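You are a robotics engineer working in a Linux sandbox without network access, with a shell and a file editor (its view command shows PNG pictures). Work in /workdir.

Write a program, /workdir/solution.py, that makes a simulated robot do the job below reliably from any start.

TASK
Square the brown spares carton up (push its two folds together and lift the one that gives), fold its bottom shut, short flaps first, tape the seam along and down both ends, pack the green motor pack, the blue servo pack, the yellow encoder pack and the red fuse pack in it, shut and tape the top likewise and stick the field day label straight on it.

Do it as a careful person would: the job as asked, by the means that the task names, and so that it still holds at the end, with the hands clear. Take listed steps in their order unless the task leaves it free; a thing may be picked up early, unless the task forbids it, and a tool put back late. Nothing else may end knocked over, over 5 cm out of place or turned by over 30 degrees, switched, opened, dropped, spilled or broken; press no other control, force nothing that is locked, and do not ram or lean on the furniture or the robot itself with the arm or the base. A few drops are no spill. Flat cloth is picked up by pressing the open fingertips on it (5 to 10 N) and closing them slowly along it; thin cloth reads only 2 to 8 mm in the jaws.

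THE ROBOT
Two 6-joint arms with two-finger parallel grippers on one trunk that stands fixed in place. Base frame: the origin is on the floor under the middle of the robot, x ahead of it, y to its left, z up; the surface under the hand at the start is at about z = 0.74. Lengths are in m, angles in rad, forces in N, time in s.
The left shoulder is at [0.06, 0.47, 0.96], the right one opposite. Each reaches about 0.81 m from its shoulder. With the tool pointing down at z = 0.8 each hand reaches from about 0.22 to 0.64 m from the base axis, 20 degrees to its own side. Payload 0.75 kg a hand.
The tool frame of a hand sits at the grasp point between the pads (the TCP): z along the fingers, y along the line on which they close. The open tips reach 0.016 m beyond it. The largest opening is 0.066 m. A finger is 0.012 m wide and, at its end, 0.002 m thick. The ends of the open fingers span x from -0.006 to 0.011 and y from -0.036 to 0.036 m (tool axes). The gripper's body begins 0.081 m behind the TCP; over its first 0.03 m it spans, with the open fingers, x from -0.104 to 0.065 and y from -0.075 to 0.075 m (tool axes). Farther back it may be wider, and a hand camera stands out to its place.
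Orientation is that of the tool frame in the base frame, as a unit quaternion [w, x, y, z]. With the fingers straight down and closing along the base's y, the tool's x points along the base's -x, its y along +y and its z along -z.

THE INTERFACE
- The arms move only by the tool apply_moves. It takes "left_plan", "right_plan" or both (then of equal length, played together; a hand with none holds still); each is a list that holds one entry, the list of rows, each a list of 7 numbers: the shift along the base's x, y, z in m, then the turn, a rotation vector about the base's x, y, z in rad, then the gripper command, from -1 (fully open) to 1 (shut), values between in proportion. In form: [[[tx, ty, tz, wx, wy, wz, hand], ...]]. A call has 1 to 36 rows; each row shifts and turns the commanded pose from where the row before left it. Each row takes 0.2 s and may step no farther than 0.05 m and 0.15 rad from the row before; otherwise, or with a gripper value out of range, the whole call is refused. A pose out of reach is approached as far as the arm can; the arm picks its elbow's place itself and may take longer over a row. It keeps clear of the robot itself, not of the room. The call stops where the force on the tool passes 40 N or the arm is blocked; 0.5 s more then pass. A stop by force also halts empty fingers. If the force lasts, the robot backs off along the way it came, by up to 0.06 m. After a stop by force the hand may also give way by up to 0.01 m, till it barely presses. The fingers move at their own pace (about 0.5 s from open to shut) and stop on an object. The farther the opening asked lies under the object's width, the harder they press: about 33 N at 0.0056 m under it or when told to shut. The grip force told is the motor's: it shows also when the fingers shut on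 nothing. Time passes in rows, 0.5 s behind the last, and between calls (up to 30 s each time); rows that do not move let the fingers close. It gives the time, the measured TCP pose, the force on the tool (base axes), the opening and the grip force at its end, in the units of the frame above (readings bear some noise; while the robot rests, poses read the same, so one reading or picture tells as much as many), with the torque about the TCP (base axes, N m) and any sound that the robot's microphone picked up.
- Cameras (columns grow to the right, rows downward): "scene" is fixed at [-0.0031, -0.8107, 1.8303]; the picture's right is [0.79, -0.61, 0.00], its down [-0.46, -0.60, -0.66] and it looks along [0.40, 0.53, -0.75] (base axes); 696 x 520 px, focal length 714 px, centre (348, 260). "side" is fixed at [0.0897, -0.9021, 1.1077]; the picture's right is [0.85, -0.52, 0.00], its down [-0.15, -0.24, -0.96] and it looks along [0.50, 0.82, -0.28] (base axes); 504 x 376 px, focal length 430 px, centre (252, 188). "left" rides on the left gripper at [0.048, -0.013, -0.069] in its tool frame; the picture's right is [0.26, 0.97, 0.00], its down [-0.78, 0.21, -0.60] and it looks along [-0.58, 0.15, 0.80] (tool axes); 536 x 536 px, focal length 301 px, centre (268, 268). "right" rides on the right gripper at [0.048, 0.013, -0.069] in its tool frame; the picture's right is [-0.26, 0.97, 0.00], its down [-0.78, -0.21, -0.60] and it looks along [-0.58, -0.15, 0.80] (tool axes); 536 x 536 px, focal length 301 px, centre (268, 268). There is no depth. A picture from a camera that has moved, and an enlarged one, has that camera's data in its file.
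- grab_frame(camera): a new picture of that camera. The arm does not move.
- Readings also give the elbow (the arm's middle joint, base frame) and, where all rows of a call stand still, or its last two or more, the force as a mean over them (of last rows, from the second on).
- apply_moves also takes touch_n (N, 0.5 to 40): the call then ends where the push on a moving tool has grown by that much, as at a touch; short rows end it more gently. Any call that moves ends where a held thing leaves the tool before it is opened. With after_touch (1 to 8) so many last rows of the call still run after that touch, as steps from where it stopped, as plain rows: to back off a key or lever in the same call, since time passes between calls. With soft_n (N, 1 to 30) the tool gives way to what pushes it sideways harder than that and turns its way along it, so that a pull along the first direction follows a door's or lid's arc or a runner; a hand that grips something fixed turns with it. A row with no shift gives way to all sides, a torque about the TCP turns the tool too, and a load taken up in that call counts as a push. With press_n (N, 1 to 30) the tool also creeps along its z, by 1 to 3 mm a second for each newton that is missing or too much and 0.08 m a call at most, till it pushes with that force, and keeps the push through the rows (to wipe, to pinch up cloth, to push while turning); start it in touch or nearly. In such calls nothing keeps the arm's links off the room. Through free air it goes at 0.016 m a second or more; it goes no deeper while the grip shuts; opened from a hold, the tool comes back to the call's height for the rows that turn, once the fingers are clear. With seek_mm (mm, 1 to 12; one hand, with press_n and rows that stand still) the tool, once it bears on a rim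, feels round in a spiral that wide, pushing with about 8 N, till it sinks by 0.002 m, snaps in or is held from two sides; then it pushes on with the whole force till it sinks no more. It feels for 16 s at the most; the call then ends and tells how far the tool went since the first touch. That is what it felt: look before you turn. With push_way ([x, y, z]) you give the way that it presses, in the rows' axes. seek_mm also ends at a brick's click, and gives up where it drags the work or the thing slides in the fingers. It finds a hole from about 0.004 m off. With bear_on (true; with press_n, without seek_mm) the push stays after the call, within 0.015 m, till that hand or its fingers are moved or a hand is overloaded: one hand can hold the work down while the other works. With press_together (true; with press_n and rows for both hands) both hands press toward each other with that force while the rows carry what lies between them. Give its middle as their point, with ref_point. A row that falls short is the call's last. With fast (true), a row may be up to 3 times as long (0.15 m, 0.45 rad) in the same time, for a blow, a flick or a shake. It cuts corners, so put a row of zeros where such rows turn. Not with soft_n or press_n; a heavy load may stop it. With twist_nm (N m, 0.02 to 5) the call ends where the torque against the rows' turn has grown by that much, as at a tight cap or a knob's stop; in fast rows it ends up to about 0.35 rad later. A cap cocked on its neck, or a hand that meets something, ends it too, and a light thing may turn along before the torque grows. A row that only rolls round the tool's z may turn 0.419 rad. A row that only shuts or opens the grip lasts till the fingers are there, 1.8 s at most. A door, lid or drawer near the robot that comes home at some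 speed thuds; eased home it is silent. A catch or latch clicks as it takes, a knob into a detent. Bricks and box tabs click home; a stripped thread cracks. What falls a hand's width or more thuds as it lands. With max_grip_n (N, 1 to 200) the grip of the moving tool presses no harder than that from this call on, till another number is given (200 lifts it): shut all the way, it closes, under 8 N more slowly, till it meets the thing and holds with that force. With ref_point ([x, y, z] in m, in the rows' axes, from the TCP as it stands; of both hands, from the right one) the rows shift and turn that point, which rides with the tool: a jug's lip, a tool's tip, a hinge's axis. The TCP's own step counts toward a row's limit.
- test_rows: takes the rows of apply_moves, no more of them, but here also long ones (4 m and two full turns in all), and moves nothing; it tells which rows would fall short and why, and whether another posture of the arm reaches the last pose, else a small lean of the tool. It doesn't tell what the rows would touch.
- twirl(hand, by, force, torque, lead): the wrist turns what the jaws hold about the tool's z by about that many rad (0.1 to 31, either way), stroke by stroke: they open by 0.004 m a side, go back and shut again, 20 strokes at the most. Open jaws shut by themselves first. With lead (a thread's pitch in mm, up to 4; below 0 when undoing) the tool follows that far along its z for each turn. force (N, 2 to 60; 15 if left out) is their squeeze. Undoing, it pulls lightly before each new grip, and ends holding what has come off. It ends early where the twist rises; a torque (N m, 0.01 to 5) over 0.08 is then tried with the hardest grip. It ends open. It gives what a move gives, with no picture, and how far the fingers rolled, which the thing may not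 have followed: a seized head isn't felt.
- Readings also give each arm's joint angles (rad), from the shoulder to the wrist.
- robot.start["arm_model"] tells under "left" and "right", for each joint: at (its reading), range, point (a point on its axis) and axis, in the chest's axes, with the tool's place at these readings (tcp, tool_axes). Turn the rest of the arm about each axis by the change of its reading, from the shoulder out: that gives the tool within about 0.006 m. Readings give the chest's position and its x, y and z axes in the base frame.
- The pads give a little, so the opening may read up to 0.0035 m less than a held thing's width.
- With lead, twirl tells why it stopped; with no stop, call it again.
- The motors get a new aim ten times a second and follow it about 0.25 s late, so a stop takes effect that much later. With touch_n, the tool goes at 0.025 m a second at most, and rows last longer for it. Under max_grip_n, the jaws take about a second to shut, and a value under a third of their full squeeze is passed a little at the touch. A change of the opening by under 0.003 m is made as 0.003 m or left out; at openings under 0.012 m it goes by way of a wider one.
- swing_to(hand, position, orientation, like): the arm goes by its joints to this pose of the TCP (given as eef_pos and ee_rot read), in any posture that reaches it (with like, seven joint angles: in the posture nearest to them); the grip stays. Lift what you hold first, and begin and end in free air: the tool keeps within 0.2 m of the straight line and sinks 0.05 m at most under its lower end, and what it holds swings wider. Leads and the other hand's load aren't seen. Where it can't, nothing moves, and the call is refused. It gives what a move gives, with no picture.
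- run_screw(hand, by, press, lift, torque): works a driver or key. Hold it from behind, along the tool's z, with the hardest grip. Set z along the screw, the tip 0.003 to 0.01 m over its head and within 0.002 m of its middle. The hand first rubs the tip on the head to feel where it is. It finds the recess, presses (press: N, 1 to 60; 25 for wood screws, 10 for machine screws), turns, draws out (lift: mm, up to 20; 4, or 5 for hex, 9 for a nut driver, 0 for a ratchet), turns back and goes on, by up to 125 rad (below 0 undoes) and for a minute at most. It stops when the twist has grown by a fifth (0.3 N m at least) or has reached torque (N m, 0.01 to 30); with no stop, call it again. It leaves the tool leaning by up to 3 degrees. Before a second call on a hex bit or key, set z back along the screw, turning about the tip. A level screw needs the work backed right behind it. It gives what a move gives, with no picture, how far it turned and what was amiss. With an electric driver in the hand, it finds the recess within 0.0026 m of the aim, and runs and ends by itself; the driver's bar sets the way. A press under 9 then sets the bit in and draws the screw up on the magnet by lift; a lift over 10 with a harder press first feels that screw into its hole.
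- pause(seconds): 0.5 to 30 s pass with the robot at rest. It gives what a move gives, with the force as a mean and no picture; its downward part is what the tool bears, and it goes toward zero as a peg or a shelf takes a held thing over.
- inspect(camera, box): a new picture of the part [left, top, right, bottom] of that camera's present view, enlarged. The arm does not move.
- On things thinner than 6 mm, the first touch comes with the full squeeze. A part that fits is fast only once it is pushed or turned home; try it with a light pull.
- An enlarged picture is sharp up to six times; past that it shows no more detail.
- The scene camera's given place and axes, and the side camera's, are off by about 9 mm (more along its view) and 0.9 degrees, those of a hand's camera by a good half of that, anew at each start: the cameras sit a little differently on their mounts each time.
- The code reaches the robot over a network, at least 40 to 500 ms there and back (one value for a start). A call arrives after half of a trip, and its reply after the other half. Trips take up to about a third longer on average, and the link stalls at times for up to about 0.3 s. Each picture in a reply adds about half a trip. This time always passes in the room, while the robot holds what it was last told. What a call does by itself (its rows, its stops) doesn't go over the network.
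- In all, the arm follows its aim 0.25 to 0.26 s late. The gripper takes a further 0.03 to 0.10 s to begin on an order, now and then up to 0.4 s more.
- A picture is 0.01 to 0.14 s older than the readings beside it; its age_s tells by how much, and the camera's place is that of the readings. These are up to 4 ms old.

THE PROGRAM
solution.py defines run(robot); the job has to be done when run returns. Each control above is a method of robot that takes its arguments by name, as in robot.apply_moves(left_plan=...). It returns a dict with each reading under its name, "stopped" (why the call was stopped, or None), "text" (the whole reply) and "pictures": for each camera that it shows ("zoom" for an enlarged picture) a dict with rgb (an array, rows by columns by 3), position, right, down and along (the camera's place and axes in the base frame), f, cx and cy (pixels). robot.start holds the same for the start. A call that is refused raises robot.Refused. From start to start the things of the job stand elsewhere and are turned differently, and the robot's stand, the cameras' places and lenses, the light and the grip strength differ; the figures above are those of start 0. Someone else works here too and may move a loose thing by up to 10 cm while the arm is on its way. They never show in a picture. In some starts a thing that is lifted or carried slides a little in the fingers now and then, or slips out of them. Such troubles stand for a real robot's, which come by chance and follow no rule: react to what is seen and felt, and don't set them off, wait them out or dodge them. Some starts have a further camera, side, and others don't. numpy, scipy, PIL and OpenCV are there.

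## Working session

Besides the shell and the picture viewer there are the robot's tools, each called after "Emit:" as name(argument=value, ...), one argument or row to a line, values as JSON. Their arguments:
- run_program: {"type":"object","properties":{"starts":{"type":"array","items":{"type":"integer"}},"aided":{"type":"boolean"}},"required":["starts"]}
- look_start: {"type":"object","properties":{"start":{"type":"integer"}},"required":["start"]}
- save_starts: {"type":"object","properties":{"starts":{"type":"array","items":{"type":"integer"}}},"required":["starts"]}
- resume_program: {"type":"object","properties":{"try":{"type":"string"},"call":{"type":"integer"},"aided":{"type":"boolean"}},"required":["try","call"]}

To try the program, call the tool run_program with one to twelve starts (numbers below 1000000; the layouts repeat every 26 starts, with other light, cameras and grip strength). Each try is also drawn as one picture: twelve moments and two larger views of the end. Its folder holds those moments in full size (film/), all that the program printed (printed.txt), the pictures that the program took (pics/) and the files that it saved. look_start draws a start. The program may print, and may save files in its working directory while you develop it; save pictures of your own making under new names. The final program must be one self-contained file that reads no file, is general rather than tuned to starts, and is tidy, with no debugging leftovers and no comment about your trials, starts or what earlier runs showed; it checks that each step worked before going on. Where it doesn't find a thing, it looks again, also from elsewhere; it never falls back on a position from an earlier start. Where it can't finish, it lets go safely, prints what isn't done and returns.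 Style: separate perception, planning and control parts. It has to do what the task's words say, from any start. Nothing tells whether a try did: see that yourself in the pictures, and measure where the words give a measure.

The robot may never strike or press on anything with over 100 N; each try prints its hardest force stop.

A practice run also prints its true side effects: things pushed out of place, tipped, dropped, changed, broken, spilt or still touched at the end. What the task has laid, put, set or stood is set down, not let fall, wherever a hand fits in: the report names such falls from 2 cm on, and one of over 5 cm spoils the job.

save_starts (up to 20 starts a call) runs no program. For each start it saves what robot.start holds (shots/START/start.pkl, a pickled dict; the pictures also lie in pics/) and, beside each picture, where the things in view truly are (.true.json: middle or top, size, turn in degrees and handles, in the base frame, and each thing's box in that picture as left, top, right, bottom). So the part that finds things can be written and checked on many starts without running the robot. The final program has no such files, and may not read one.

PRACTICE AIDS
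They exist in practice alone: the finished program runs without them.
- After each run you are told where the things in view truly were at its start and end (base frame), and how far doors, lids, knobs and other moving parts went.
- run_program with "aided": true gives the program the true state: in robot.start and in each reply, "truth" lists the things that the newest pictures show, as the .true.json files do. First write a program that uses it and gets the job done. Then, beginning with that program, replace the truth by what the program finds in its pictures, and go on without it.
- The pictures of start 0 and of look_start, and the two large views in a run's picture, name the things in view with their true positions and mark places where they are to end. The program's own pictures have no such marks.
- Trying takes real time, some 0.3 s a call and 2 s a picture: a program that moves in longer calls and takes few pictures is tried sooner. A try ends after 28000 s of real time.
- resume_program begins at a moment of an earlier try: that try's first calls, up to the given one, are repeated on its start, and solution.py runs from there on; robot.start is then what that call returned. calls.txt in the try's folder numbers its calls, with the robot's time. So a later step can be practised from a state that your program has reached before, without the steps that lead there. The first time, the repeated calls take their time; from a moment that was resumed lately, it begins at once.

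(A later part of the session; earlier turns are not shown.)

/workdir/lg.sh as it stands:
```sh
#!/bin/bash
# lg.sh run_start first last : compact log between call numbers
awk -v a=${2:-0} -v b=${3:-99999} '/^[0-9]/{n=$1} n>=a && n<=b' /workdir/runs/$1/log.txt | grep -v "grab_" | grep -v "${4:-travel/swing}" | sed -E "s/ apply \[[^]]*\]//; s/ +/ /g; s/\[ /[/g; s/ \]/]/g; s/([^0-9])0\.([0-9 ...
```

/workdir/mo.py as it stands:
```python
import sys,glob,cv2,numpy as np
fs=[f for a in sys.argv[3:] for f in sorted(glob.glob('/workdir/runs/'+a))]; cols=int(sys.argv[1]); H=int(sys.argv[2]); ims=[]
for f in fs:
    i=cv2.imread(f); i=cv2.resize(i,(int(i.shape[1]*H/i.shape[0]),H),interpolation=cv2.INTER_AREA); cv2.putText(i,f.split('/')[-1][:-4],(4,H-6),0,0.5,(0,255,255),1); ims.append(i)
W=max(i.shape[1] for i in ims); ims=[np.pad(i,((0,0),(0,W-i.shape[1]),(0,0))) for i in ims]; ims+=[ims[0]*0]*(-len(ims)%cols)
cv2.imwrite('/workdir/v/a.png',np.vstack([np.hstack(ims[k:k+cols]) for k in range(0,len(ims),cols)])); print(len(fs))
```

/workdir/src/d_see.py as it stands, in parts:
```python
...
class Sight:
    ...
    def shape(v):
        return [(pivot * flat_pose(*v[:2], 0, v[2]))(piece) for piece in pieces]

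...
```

View /workdir/v/a.png

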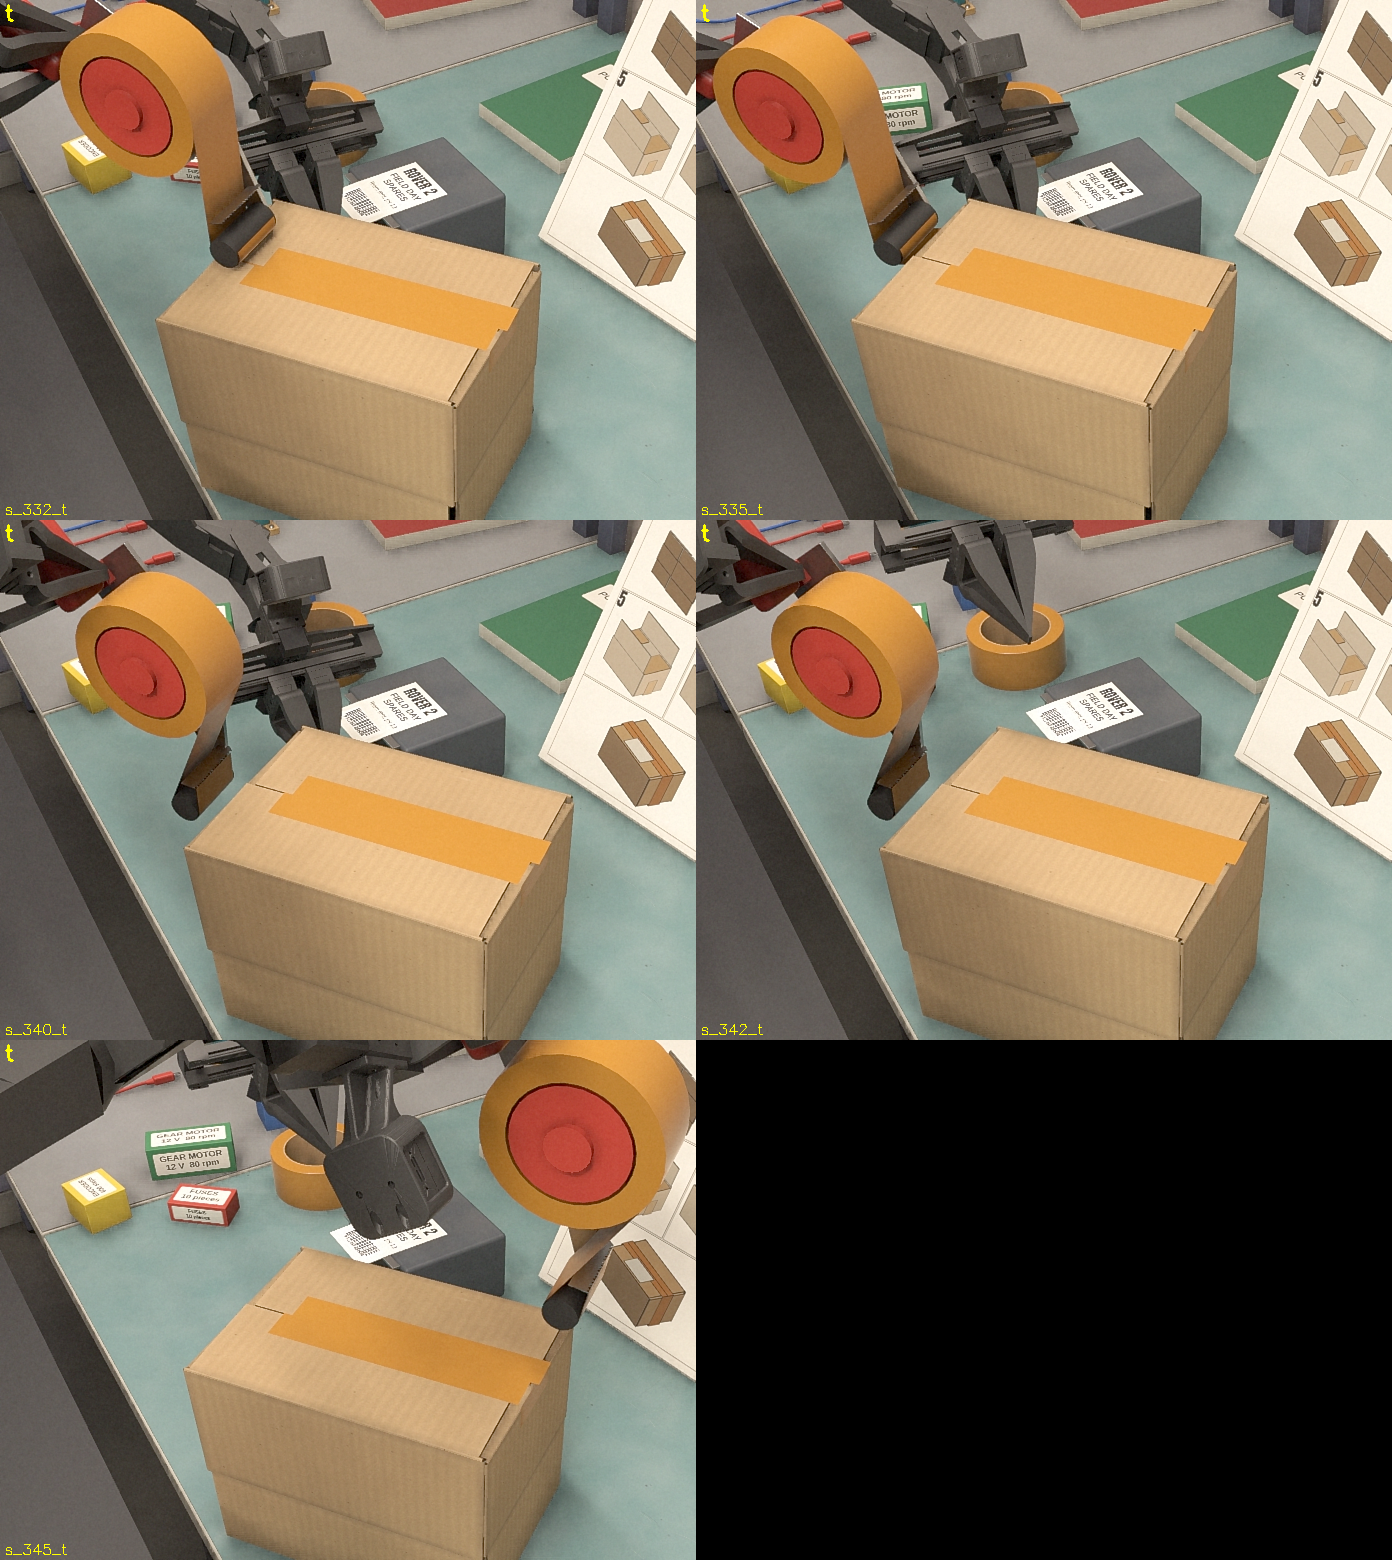

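```bash
cd /workdir; cat exp/h30.py; for e in 31 32 33 34; do echo "--- e$e"; cat exp/e$e.py; done; ls runs | tr '\n' ' '
```

```text
def run(robot):
    tap,rig=begin(robot,'045:210'); a=rig['right']; B=box(tap); t=B.R[:,1]; TOP=0.179; END=0.1135; r=0.012
    g=(grasp(31,-0.037).inv()*Pose((0.005,-0.002,0.001),turn(Y,rad(6)))).inv()
    def P(s,h,al=85,F=(0,0,0)):
        p=B((0,s,TOP+h)); G=gun(p,al,t); return (G*g).pushing(Z*4.5,G((0.025,0.005,0))).pushing(np.array(F,float),p)
    def heard(): return [l.split('heard: ')[1].split(';')[0] for l in open('log.txt').readlines()[-4:] if 'heard' in l]
    def st(tag,pic=True):
        G=a.pose*g.inv(); r=B.inv()(G(ROLLER)); print(tag,'s %.0f h %.0f lat %.0f al %.1f roll %.1f'%(r[1]*1000,(r[2]-TOP)*1000,r[0]*1000,math.degrees(math.atan2(-G.R[2,0],-G.R[:,0]@t)),math.degrees(G.R[2,2])),end=' '); gunstate(tap,g)
        if pic: snap(tap,tag,'scene',G(ROLLER)+Z*0.03,0.4)
        print('   ',heard(),a.q.round(2),tap.truth['carton inside']['top'],tap.truth['carton inside']['yaw'])
--- e31
def run(robot):
    tap,rig=begin(robot,'046:231'); a=rig['right']; B=box(tap); t=B.R[:,1]; TOP=0.179; END=0.1135; r=0.012
    g=(grasp(31,-0.037).inv()*Pose((0.005,-0.002,0.001),turn(Y,rad(6)))).inv()
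    def P(s,h,al=85,F=(0,0,0)):
        p=B((0,s,TOP+h)); G=gun(p,al,t); return (G*g).pushing(Z*4.5,G((0.025,0.005,0))).pushing(np.array(F,float),p)
    def heard(): return [l.split('heard: ')[1].split(';')[0] for l in open('log.txt').readlines()[-4:] if 'heard' in l]
    def st(tag,pic=True):
        G=a.pose*g.inv(); r=B.inv()(G(ROLLER)); print(tag,'s %.0f h %.0f lat %.0f al %.1f roll %.1f'%(r[1]*1000,(r[2]-TOP)*1000,r[0]*1000,math.degrees(math.atan2(-G.R[2,0],-G.R[:,0]@t)),math.degrees(G.R[2,2])),end=' '); gunstate(tap,g)
        if pic: snap(tap,tag,'scene',G(ROLLER)+Z*0.03,0.4)
        print('   ',heard(),a.q.round(2),tap.truth['carton inside']['top'],tap.truth['carton inside']['yaw'])
    A=25
    rig.go({'right':[P(0.108,r,A,F=-Z*4),P(END+0.003,r-0.001,A,F=-Z*1),P(END+r+0.008,0.004,A),P(END+r+0.008,-0.008,A)]},speed=0.02); st('round',False)
    rig.settle(['right'],tries=1); st('settled',False)
    rig.go({'right':P(END+r,-0.008,A,F=-t*4)},speed=0.02); st('in',False)
    rig.go({'right':P(END+r,-0.05,A,F=-t*4)},speed=0.02); st('50')
    for al in (35,45,55):
        rig.go({'right':P(END+r,-0.05-(al-25)*0.0002,al,F=-t*3)},speed=0.02,spin=0.2); st('al%d'%al,False)
    rig.go({'right':P(END+r+0.01,-0.065,55)},speed=0.02); st('pull',False)
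    rig.go({'right':P(END+r+0.025,-0.05,55)},speed=0.03); st('away')
    save(tap,'l',cview(tap,'left').rgb); print(tap.n)
--- e32
def run(robot):
    tap,rig=begin(robot,'048:252'); a=rig['right']; B=box(tap); t=B.R[:,1]; TOP=0.179; END=0.1135; r=0.012
    g=(grasp(31,-0.037).inv()*Pose((0.005,-0.002,0.001),turn(Y,rad(6)))).inv()
    def P(s,h,al=85,F=(0,0,0)):
        p=B((0,s,TOP+h)); G=gun(p,al,t); return (G*g).pushing(Z*4.5,G((0.025,0.005,0))).pushing(np.array(F,float),p)
    def heard(): return [l.split('heard: ')[1].split(';')[0] for l in open('log.txt').readlines()[-4:] if 'heard' in l]
    def st(tag,pic=True):
        G=a.pose*g.inv(); r=B.inv()(G(ROLLER)); print(tag,'s %.0f h %.0f lat %.0f al %.1f roll %.1f'%(r[1]*1000,(r[2]-TOP)*1000,r[0]*1000,math.degrees(math.atan2(-G.R[2,0],-G.R[:,0]@t)),math.degrees(G.R[2,2])),end=' '); gunstate(tap,g)
        if pic: snap(tap,tag,'scene',G(ROLLER)+Z*0.03,0.4)
        print('   ',heard(),a.q.round(2),tap.truth['carton inside']['top'],tap.truth['carton inside']['yaw'])
    rig.go({'right':[P(END+0.04,0.03,55),P(0.05,0.07,60),P(-0.15,0.05,60)]},speed=0.12)
    rig.go({'left':rig['left'].aim.slack().shifted(Z*0.05+t*0.03)},speed=0.06)
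    G=flat_pose(0.544,-0.566,0.769,rad(10)); W=lambda dz,k=1: (G*g).shifted(Z*dz).pushing(Z*4.5*k,G((0.025,0.005,dz)))
    rig.swing({'right':[W(0.2),W(0)]},spin=0.4); rig.go({'right':W(0.025)}); rig.settle(['right']); gunstate(tap,g,'over')
    rig.go({'right':[W(0),W(-0.002,0)]},speed=0.03); gunstate(tap,g,'down'); rig.set_jaws({'right':0.055}); rig.go({'right':[W(0.03,0).shifted(-G.R[:,0]*0.015),W(0.22,0)]},speed=0.1); gunstate(tap,g,'off'); print(tap.truth['red tape gun'])
    V=at(lean(bearing(t),rad(50)),TIP,B((0,END+0.10,TOP+0.02)))
    rig.set_jaws({'left':0.066}); rig.swing({'left':V.shifted(Z*0.03)}); save(tap,'far',cview(tap,'left').rgb); print(tap.n)
    B=box(tap); c0=B((0,0,0.115)); c1=vec(0.43,-0.17,0.74+0.0055+0.173-0.115); best=[]
    for r0 in (-180,-90,0,90):
        for roll in (180,-180):
            for y1 in (15,30):
                print(r0,roll,y1,[round(rig[s].model.rate([fork(s,c0+Z*0.15,B.yaw,rad(r0),0.03)]+carry_path(s,c0,B.yaw,c1,rad(y1),rad(r0),rad(roll),0.91,7)+[fork(s,c1+Z*0.15,rad(y1),rad(r0+roll),0.03)])[0],1) for s in SIDES],end='; ')
--- e33
def run(robot):
    tap,rig=begin(robot,'049:268'); B=box(tap); dry=robot.start.get('dry')
    def st(tag):
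        tap.grab_frame(camera='scene'); T=tap.truth['carton inside']; print(tag,flaps(tap,'top'),T['top'],T['yaw'],T.get('tilt'),rig['left'].q.round(2),rig['right'].q.round(2),tap.n)
    c0=B((0,0,0.095)); c1=vec(0.43,-0.19,0.74+0.179-0.095); best=None
    for y1 in (10,20,30):
      for roll in (180,-180):
        opts={s:max((round(rig[s].model.rate([fork(s,c0+Z*0.15,B.yaw,rad(r0),0.03)]+carry_path(s,c0,B.yaw,c1,rad(y1),rad(r0),rad(roll),0.89,7)+[fork(s,c1+Z*0.15,rad(y1),rad(r0+roll),0.03)])[0],1),r0) for r0 in (-20,0,20,160,180,200)) for s in SIDES}
        print(y1,roll,opts); m=min(o[0] for o in opts.values())
        if best is None or m>best[0]: best=m,y1,roll,{s:rad(o[1]) for s,o in opts.items()}
    m,y1,roll,r0=best; y1=rad(y1); roll=rad(roll)
    P={s:[fork(s,c0+Z*0.17,B.yaw,r0[s],0.04),fork(s,c0,B.yaw,r0[s],0.025)]+carry_path(s,c0,B.yaw,c1-Z*0.002,y1,r0[s],roll,0.89,7) for s in SIDES}
    rig.set_jaws({s:0.045 for s in SIDES}); rig.go({s:rig[s].aim.shifted(Z*max(0,1.05-rig[s].aim.p[2])) for s in SIDES})
    rig.swing(P); st('over')
    rig.go({s:P[s][1] for s in SIDES}); rig.settle(SIDES)
    rig.go({s:[fork(s,c0,B.yaw,r0[s],0.003),P[s][2]] for s in SIDES},speed=0.05); snap(tap,'clamp','scene',c0,0.8)
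    rig.go({s:P[s][3:8] for s in SIDES},speed=0.06,spin=0.4); st('half'); snap(tap,'half','scene',c0,0.8)
    rig.go({s:P[s][8:-1] for s in SIDES},speed=0.06,spin=0.4); st('turned'); snap(tap,'turned','scene',c0,0.8)
    rig.go({s:P[s][-1] for s in SIDES},speed=0.04); st('down')
    rig.go({s:[fork(s,c1,y1,r0[s]+roll,0.025),fork(s,c1+Z*0.17,y1,r0[s]+roll,0.04)] for s in SIDES},speed=0.1); st('off'); snap(tap,'off','scene',c0,0.8)
    for k,t in tap.truth.items():
        if k.startswith('carton'): print(k,{a:b for a,b in t.items() if a in('centre','pivot','now','axis','top','yaw','tilt')})
--- e34
def run(robot):
    tap,rig=begin(robot,'050:287'); dry=robot.start.get('dry'); B=bst(tap,'start'); W=flat_pose(0.425,-0.18,0.74,rad(30))
    dcarry(rig,B,W); B=bst(tap,'moved'); B=W if dry else B
    ex,ey=B.R[:,0],B.R[:,1]; H=0.103
    def out(s,th,r=0.056,dz=0,F=0,da=0):
        t=rad(th); k=SG[s]; R=lean(bearing(ey*SG[s]),rad(45 if s=='left' else 25))
        return at(R,TIP,B((k*(0.077+r*math.sin(t)-0.005*math.cos(t)-da),0.07,H+r*math.cos(t)+0.002*math.sin(t)+dz))).pushing(F*(k*ex*math.cos(t)-Z*math.sin(t)))
    arc=lambda s,a,b: [out(s,t,F=6*min(1,t/53)) for t in np.linspace(a,b,5)[1:]]
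    rig.go({s:rig[s].aim.shifted(Z*0.05) for s in SIDES},jaws={s:0 for s in SIDES})
    print([rig[s].model.rate([out(s,0,dz=0.06,da=0.015)]+arc(s,0,105))[0] for s in SIDES])
    rig.swing({s:[out(s,0,dz=0.06,da=0.015)]+arc(s,0,105) for s in SIDES}); show(rig); print([rig[s].q for s in SIDES])
    rig.go({s:out(s,0,da=0.015) for s in SIDES}); bst(tap,'in'); snap(tap,'in','scene',B((0,0,0.15)),0.6)
    a=0
    for b in (45,80,108):
        rig.go({s:arc(s,a,b) for s in SIDES},speed=0.05); bst(tap,str(b)); a=b
    snap(tap,'out','scene',B((0,0,0.15)),0.6); show(rig)
    rig.go({s:[out(s,70),out(s,40),out(s,40,dz=0.08)] for s in SIDES},speed=0.08); bst(tap,'free'); snap(tap,'free','scene',B((0,0,0.15)),0.6)
    home={'left':at(lean(rad(150),rad(15)),TIP,(0.36,0.27,0.93)),'right':at(lean(rad(-150),rad(15)),TIP,(0.33,-0.3,1.0))}
    rig.go({'right':home['right'].turned(turn(Z,rad(40)))}); rig.go({'left':home['left']})
    B=W if dry else bst(tap,'b'); t=B.R[:,1]
    for n,a,s,z,off,tilt in (('green motor pack',0.029,0,0.007,0.005,0),('yellow encoder pack',-0.029,0.025,0.007,0.012,0),('red fuse pack',0.029,0,0.047,0.005,0)):
        tap.grab_frame(camera='scene'); Hs=flat_pose(0.37,0.035,0.74+SIZE[n][2]/2,rad(210))
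        dpick(rig,'left',n,ppose(tap,n),pgrip(n)); dplace(rig,'left',n,Hs,pgrip(n)); rig.go({'left':home['left']}); tap.grab_frame(camera='scene'); print(tap.truth[n]['centre'],tap.truth[n]['yaw'])
        g=pgrip(n,off,rad(8)); dpick(rig,'right',n,Hs if dry else ppose(tap,n),g,0.2); B=W if dry else bst(tap,'up')
        x=0 if z>0.02 else rad(10)*np.sign(a); P=Pose(B((a,s,z+SIZE[n][2]/2+abs(x)*SIZE[n][1]/2)),B.R@turn(Y,-x)@turn(Z,rad(-90)))
        G=P*g; print('lean',B.R.T@-G.R[:,2])
        dplace(rig,'right',n,P,g,0.2,back=0); bst(tap,'put'); rig.go({'right':home['right'].turned(turn(Z,rad(40)))}); snap(tap,n[:3],'scene',B((0,0,0.1)),0.45); print(B.inv()(ppose(tap,n).p),tap.truth[n]['yaw'],n in tap.fresh)
    print(tap.n)
003_start0 004_start0 005_start25 006_start25 007_start25 008_start25 009_start25 010_start25 011_start25 012_start25 013_start25 014_start25 014_start4 015_start25 016_start25 017_start25 018_start25 019_start25 020_start25 021_start25 022_start25 023_start25 024_start25 025_start25 026_start25 027_start25 028_start25 029_start25 030_start25 031_start25 032_start25 033_start25 034_start25 035_start25 036_start25 037_start25 038_start25 039_start25 040_start25 041_start25 042_start25 043_start25 044_start25 045_start25 046_start25 047_start25 048_start25 049_start25 050_start25 051_start25 052_start25 053_start25 054_start25 055_start25 056_start0 056_start11 056_start12 056_start13 056_start17 056_start2 056_start20 056_start24 056_start3 056_start5 056_start8 056_start9 057_start0 057_start13 057_start8 058_start8 059_start8 060_start8 061_start0 061_start8 062_start8 063_start8 064_start8 065_start8 066_start8 067_start8 
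```

```bash
cd /workdir; cat exp/e30.py | tail -22; for r in 045 046 047 048 049; do echo == $r; cat runs/${r}_start25/printed.txt | cut -c1-220; done; ls runs/04[6789]_start25/*.png
```

```text
def run(robot):
    tap,rig=begin(robot,'045:210'); a=rig['right']; B=box(tap); t=B.R[:,1]; TOP=0.179; END=0.1135; r=0.012
    g=(grasp(31,-0.037).inv()*Pose((0.005,-0.002,0.001),turn(Y,rad(6)))).inv()
    def P(s,h,al=85,F=(0,0,0)):
        p=B((0,s,TOP+h)); G=gun(p,al,t); return (G*g).pushing(Z*4.5,G((0.025,0.005,0))).pushing(np.array(F,float),p)
    def heard(): return [l.split('heard: ')[1].split(';')[0] for l in open('log.txt').readlines()[-4:] if 'heard' in l]
    def st(tag,pic=True):
        G=a.pose*g.inv(); r=B.inv()(G(ROLLER)); print(tag,'s %.0f h %.0f lat %.0f al %.1f roll %.1f'%(r[1]*1000,(r[2]-TOP)*1000,r[0]*1000,math.degrees(math.atan2(-G.R[2,0],-G.R[:,0]@t)),math.degrees(G.R[2,2])),end=' '); gunstate(tap,g)
        if pic: snap(tap,tag,'scene',G(ROLLER)+Z*0.03,0.4)
        print('   ',heard(),a.q.round(2),tap.truth['carton inside']['top'],tap.truth['carton inside']['yaw'])
    A=60
    rig.go({'right':P(-END-r-0.015,-0.055,A)},speed=0.06); rig.settle(['right']); st('off',False)
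    rig.go({'right':[P(-END-r,-0.055,A),P(-END-r,-0.055,A,F=t*5)]},speed=0.03)
    rig.go({'right':[P(-END-r,-0.015,A,F=t*5),P(-END-r,0.0,A,F=t*2+Z*2),P(-END-r+0.004,0.02,A,F=Z*2)]},speed=0.03); st('up',False)
    rig.go({'right':[P(-END+0.015,0.02,A,F=t*1),P(-END+0.018,r,A,F=-Z*8)]},speed=0.03); st('corner',False)
    rig.go({'right':P(-0.05,r,A,F=-Z*8)},speed=0.04); st('top')
    L=lambda z,s=0.05: at(lean(bearing(t)-rad(38),rad(62)),TIP,B((0.058,s,TOP+z)))
    rig.go({'left':rig['left'].aim.slack().shifted(Z*0.03+t*0.01)},speed=0.06)
    rig.go({'left':L(0.035)},jaws={'left':0.0}); rig.go({'left':[L(0.006),L(0.003).pushing(-Z*14)]},speed=0.05); show(rig)
    rig.go({'right':P(0.04,r,45,F=-Z*8)},speed=0.04); st('mid')
    rig.go({'right':P(0.098,r,30,F=-Z*8)},speed=0.04); st('end'); print(tap.n)
== 045
over l=88.1 r=88.2 f=52.2 b=53.0 [0.401, -0.151, 0.911] -103.0 [ 0.58  0.63  1.32 -1.61 -1.18  1.22] [-0.11 -0.05  2.37  1.52  1.37 -2.31] 185
moved l=87.1 r=87.2 f=51.5 b=52.3 [0.43, -0.189, 0.911] -60.0 [ 1.07  0.71  1.74  0.03 -0.72 -0.02] [-0.01  0.97  1.17  1.12  1.9  -2.27] 189
off l=87.1 r=87.2 f=51.5 b=52.3 [0.429, -0.185, 0.911] -60.0 [ 1.07  0.34  1.84  0.06 -0.43 -0.05] [-0.05  0.81  1.    1.23  2.07 -1.94] 191
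hold l=90.0 r=90.0 f=90.3 b=90.3 [0.429, -0.185, 0.911] -60.0 [ 0.98  0.79  1.05 -2.49 -0.46  2.34] [-0.05  0.8   0.99  1.23  2.08 -1.94] 196
up gun c [-1.  0. -7.] pitch -5.8 pry 0.1 gap 0.0218 m [-0.14, 0.18, -0.03] f [ 0.6 -0.5 -5.7]  205
 gun c [ 4. -3.  0.] pitch -6.1 pry -0.4 gap 0.0218 m [0.21, 0.11, -0.08] f [ 3.   3.1 -3.7]  208
gun l=90.0 r=90.0 f=90.3 b=90.3 [0.429, -0.185, 0.911] -60.0 [ 0.98  0.78  1.06 -2.49 -0.46  2.33] [ 0.54 -0.1   2.11 -1.35  0.28 -2.22] 209
210
== 046
off s -144 h -56 lat -1 al 59.3 roll 0.5  gun c [-0. -1. -1.] pitch -0.1 pry -0.3 gap 0.0218 m [0.03, -0.12, -0.09] f [ 5.2  3.3 -5.5]  214
    [] [ 0.66 -0.05  2.03 -1.16  0.46 -2.39] [0.429, -0.185, 0.911] -60.0
up s -120 h 23 lat 5 al 59.8 roll -0.6  gun c [ 0.  0. -2.] pitch -2.8 pry 1.6 gap 0.0221 m [0.2, 0.05, 0.07] f [ 1.3  0.6 -6.9]  217
    ['rip'] [ 0.72 -0.11  1.84 -0.85  0.63 -2.73] [0.431, -0.179, 0.911] -57.0
corner s -93 h 11 lat -0 al 59.1 roll 0.4  gun c [ 1. -0. -1.] pitch -1.4 pry 1.6 gap 0.0221 m [-0.5, -0.26, 0.0] f [ 1.   3.1 11.7]  219
    ['rip', 'rip'] [ 0.81 -0.08  1.84 -0.92  0.69 -2.63] [0.428, -0.181, 0.911] -57.0
top s -61 h 9 lat -3 al 57.3 roll 1.6  gun c [-0.  1. -2.] pitch -0.7 pry 2.0 gap 0.0221 m [-0.67, -0.46, 0.1] f [-0.7 -3.3  5.5]  221
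    ['rip'] [ 0.92 -0.03  1.79 -0.97  0.8  -2.56] [0.427, -0.181, 0.911] -57.0
 |l p[ 0.456 -0.098  0.934] e[-0.  2.  2.] r[ 0.  0. -0.] f[-1.  1. 25.] g0.0 |r p[ 0.437 -0.17   1.101] e[ 2. -2. -5.] r[-3. -0.  1.] f[ 0. -2.  6.] g22.1
mid s 40 h 8 lat -1 al 45.7 roll 0.4  gun c [-0.  0. -1.] pitch -0.8 pry 2.1 gap 0.0221 m [-0.42, -0.18, 0.06] f [-0.6 -5.1  1.6]  227
    ['rip, rip, rip'] [ 1.26  0.27  1.51 -1.17  1.18 -2.4 ] [0.429, -0.18, 0.911] -57.0
end s 100 h 6 lat 1 al 31.7 roll 0.0  gun c [-1.  1. -1.] pitch -0.5 pry 2.2 gap 0.0221 m [-0.56, -0.27, 0.09] f [-0.4 -6.7  1.2]  230
    ['rip, rip'] [ 1.42  0.61  1.17 -1.27  1.42 -2.52] [0.429, -0.18, 0.911] -57.0
231
== 047
round s 106 h 14 lat 0 al 23.1 roll -0.1  gun c [-1.  2. -0.] pitch -0.2 pry 1.1 gap 0.0218 m [0.25, 0.2, -0.08] f [-1.1  1.8 -2.5]  233
    ['rip'] [ 1.48  0.71  1.08 -1.34  1.5  -2.61] [0.429, -0.18, 0.911] -57.0
25 s 97 h 7 lat 2 al 19.5 roll 0.8  gun c [-1.  2.  1.] pitch -0.1 pry 1.1 gap 0.0218 m [-0.47, -0.33, -0.1] f [-0.8  1.   2.9]  235
    ['rip'] [ 1.47  0.73  1.12 -1.37  1.49 -2.61] [0.429, -0.18, 0.911] -57.0
50 s 92 h -6 lat 2 al 16.4 roll 2.0  gun c [-3.  4.  0.] pitch -0.1 pry 5.3 gap 0.0231 m [-0.89, -0.58, -0.07] f [-0.3  0.9  5.1]  237
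    ['rip'] [ 1.47  0.76  1.14 -1.39  1.48 -2.61] [0.429, -0.18, 0.911] -57.0
al35 s 96 h -11 lat 5 al 26.6 roll 1.7  gun c [-4.  5.  0.] pitch 0.8 pry 7.6 gap 0.0239 m [-0.93, -0.75, -0.02] f [-0.5  6.6  4.8]  240
    [] [ 1.45  0.62  1.26 -1.32  1.37 -2.51] [0.429, -0.18, 0.911] -57.0
al45 s 92 h -11 lat 8 al 36.0 roll 1.1  gun c [-5.  7.  0.] pitch 1.3 pry 9.0 gap 0.0241 m [-0.96, -0.8, -0.01] f [0.1 6.2 6. ]  242
    [] [ 1.4   0.48  1.38 -1.26  1.25 -2.44] [0.429, -0.18, 0.911] -57.0
al55 s 86 h -14 lat 12 al 45.8 roll -0.0  gun c [-7.  8.  2.] pitch 4.0 pry 11.8 gap 0.0252 m [-1.01, -0.83, 0.09] f [0.3 6.1 8.6]  244
    ['rip'] [ 1.34  0.33  1.5  -1.2   1.11 -2.37] [0.429, -0.18, 0.911] -57.0
pull s 109 h -31 lat 12 al 47.9 roll 0.1  gun c [-12.  12.   3.] pitch 9.5 pry 18.0 gap 0.0273 m [-1.18, -0.7, 0.09] f [ 0.1 -3.3  5.6]  246
    ['rip'] [ 1.36  0.37  1.48 -1.19  1.1  -2.33] [0.429, -0.18, 0.911] -57.0
away s 134 h -28 lat 7 al 51.0 roll -0.3  gun c [-12.  13.   3.] pitch 9.9 pry 18.9 gap 0.0275 m [-0.46, -0.27, 0.11] f [-0.6 -3.5  0.2]  248
    [] [ 1.38  0.4   1.4  -1.14  1.15 -2.32] [0.429, -0.18, 0.911] -57.0
250
== 048
round s 135 h 2 lat 1 al 25.4 roll -0.7  gun c [-0.  1. -1.] pitch -0.1 pry 0.9 gap 0.0218 m [0.21, 0.21, -0.1] f [-1.   1.4 -1.9]  233
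    ['rip'] [ 1.51  0.74  1.04 -1.33  1.48 -2.58] [0.429, -0.18, 0.911] -57.0
settled s 131 h -9 lat 2 al 24.7 roll -0.1  gun c [-1.  1. -0.] pitch 0.2 pry 0.9 gap 0.0218 m [0.21, 0.06, 0.01] f [-0.3 -0.6 -2.4]  235
    ['rip'] [ 1.51  0.76  1.05 -1.33  1.48 -2.57] [0.429, -0.18, 0.911] -57.0
in s 126 h -13 lat -4 al 23.9 roll -0.0  gun c [-1.  1.  1.] pitch 0.5 pry 0.0 gap 0.0218 m [0.87, 0.55, 0.14] f [-2.6 13.9 -5.1]  237
    ['rip'] [ 1.51  0.75  1.1  -1.34  1.48 -2.55] [0.429, -0.18, 0.911] -57.0
50 s 126 h -48 lat -3 al 24.4 roll -0.4  gun c [-0.  1.  1.] pitch -0.1 pry 0.6 gap 0.0218 m [0.72, 0.52, -0.06] f [-4.6  5.5 -1.3]  239
    ['rip'] [ 1.51  0.78  1.15 -1.35  1.45 -2.45] [0.429, -0.18, 0.911] -57.0
al35 s 126 h -57 lat -4 al 33.9 roll 0.4  gun c [-1.  1.  0.] pitch -0.2 pry 0.4 gap 0.0218 m [0.63, 0.34, 0.05] f [-2.   9.4 -5. ]  242
    [] [ 1.48  0.65  1.27 -1.28  1.35 -2.36] [0.429, -0.18, 0.911] -57.0
al45 s 126 h -58 lat -5 al 44.2 roll 0.2  gun c [-0. -2.  1.] pitch -0.0 pry 0.6 gap 0.0218 m [0.71, 0.36, 0.08] f [-1.4 10.9 -4.7]  244
    [] [ 1.42  0.51  1.39 -1.21  1.24 -2.27] [0.429, -0.18, 0.911] -57.0
al55 s 129 h -58 lat -2 al 53.9 roll 0.1  gun c [ 1. -1.  1.] pitch 0.3 pry 0.3 gap 0.0218 m [0.67, 0.26, 0.1] f [-1.8 10.4 -1.9]  246
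    ['snap'] [ 1.36  0.37  1.51 -1.15  1.1  -2.2 ] [0.431, -0.179, 0.911] -57.0
pull s 134 h -67 lat 0 al 54.9 roll 0.2  gun c [-0. -1.  0.] pitch 0.6 pry 0.4 gap 0.0218 m [0.13, 0.08, -0.05] f [-0.8 -3.2 -3.3]  248
    ['snap'] [ 1.36  0.4   1.49 -1.14  1.1  -2.18] [0.431, -0.179, 0.911] -57.0
away s 149 h -53 lat 0 al 55.2 roll -0.0  gun c [ 1. -1.  1.] pitch 0.1 pry 0.4 gap 0.0218 m [0.23, 0.04, 0.09] f [-1.6 -5.5 -5. ]  250
    [] [ 1.38  0.42  1.41 -1.12  1.14 -2.22] [0.431, -0.179, 0.911] -57.0
252
== 049
over gun c [-3.  2. -7.] pitch 0.7 pry 0.4 gap 0.0218 m [-0.17, 0.25, -0.08] f [ 1.3 -0.8 -6.4]  260
down gun c [-3.  3. -7.] pitch 0.2 pry 1.0 gap 0.0218 m [0.07, 0.3, 0.19] f [-4.3  1.  19.8]  262
off gun c [   3.    3. -222.] pitch -0.1 pry 4.6 gap 0.0548 m [-0.06, -0.08, -0.03] f [ 0.5 -0.6 -1.8]  265
{'name': 'red tape gun', 'centre': [0.546, -0.562, 0.769], 'size': [0.307, 0.125, 0.058], 'yaw': 14.0, 'tilt': 0, 'foot_top_z': [0.74, 0.798], 'handles': [[0.46, -0.602, 0.769]]}
268
-180 180 15 [-1.0, -1.0]; -180 180 30 [-1.0, -1.0]; -180 -180 15 [-0.7, 0.6]; -180 -180 30 [-0.7, -0.0]; -90 180 15 [0.6, -1.0]; -90 180 30 [0.8, -1.0]; -90 -180 15 [-1.0, 0.3]; -90 -180 30 [-1.0, -0.6]; 0 180 15 [-1.0, 
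runs/046_start25/film.png
runs/046_start25/s_001_top.png
runs/046_start25/s_002_mid.png
runs/046_start25/s_003_end.png
runs/047_start25/film.png
runs/047_start25/s_001_50.png
runs/047_start25/s_002_away.png
runs/047_start25/s_004_l.png
runs/048_start25/film.png
runs/048_start25/s_001_50.png
runs/048_start25/s_002_away.png
runs/048_start25/s_004_l.png
runs/049_start25/film.png
runs/049_start25/s_002_far.png
```

```bash
cd /workdir; python3 mo.py 3 400 "04[689]_start25/s_*.png"
```

```text
7
```

View /workdir/v/a.png

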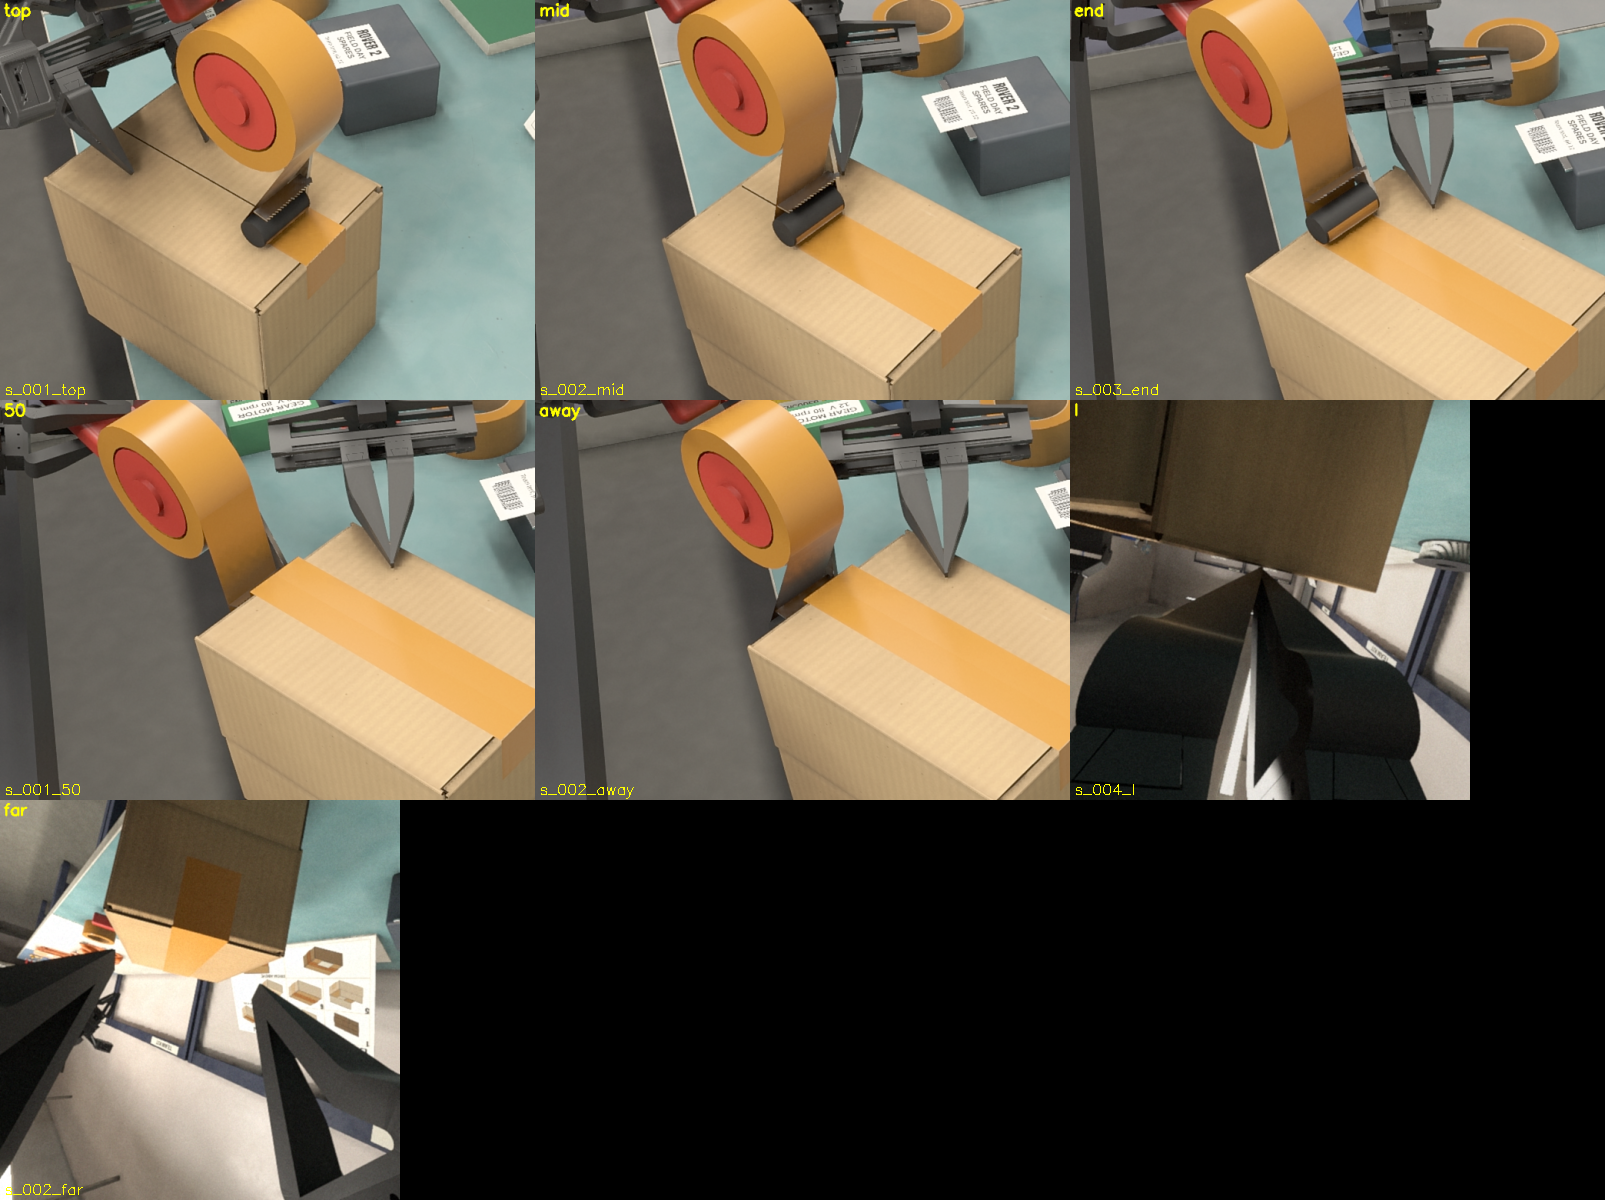

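```bash
cd /workdir; python3 -c "
import cv2,numpy as np
a=cv2.imread('runs/067_start8/s_340_t.png'); print(a.shape)
b=cv2.imread('runs/067_start8/s_right.png'); c=cv2.imread('runs/067_start8/s_left.png'); d=cv2.imread('runs/067_start8/s_329_t.png')
h,w=a.shape[:2]
A=cv2.resize(a[int(h*.45):int(h*.85),int(w*.6):int(w*.9)],(600,600),interpolation=cv2.INTER_CUBIC)
D=cv2.resize(d[int(h*.2):int(h*.7),int(w*.25):int(w*.625)],(600,600),interpolation=cv2.INTER_CUBIC)
cv2.imwrite('v/a.png',np.vstack([np.hstack([A,D]),np.hstack([cv2.resize(b,(600,600)),cv2.resize(c,(600,600))])]))
"; W=260 ./lg.sh 067_start8 305 316
```

```text
(520, 696, 3)
# find_held_gun (.453 -.300 -62.9) .2s 
316 614s hook/tape/go2 |l p[.349 -.158 .988] e[-1 0 4] f[0 0 1] g66
```

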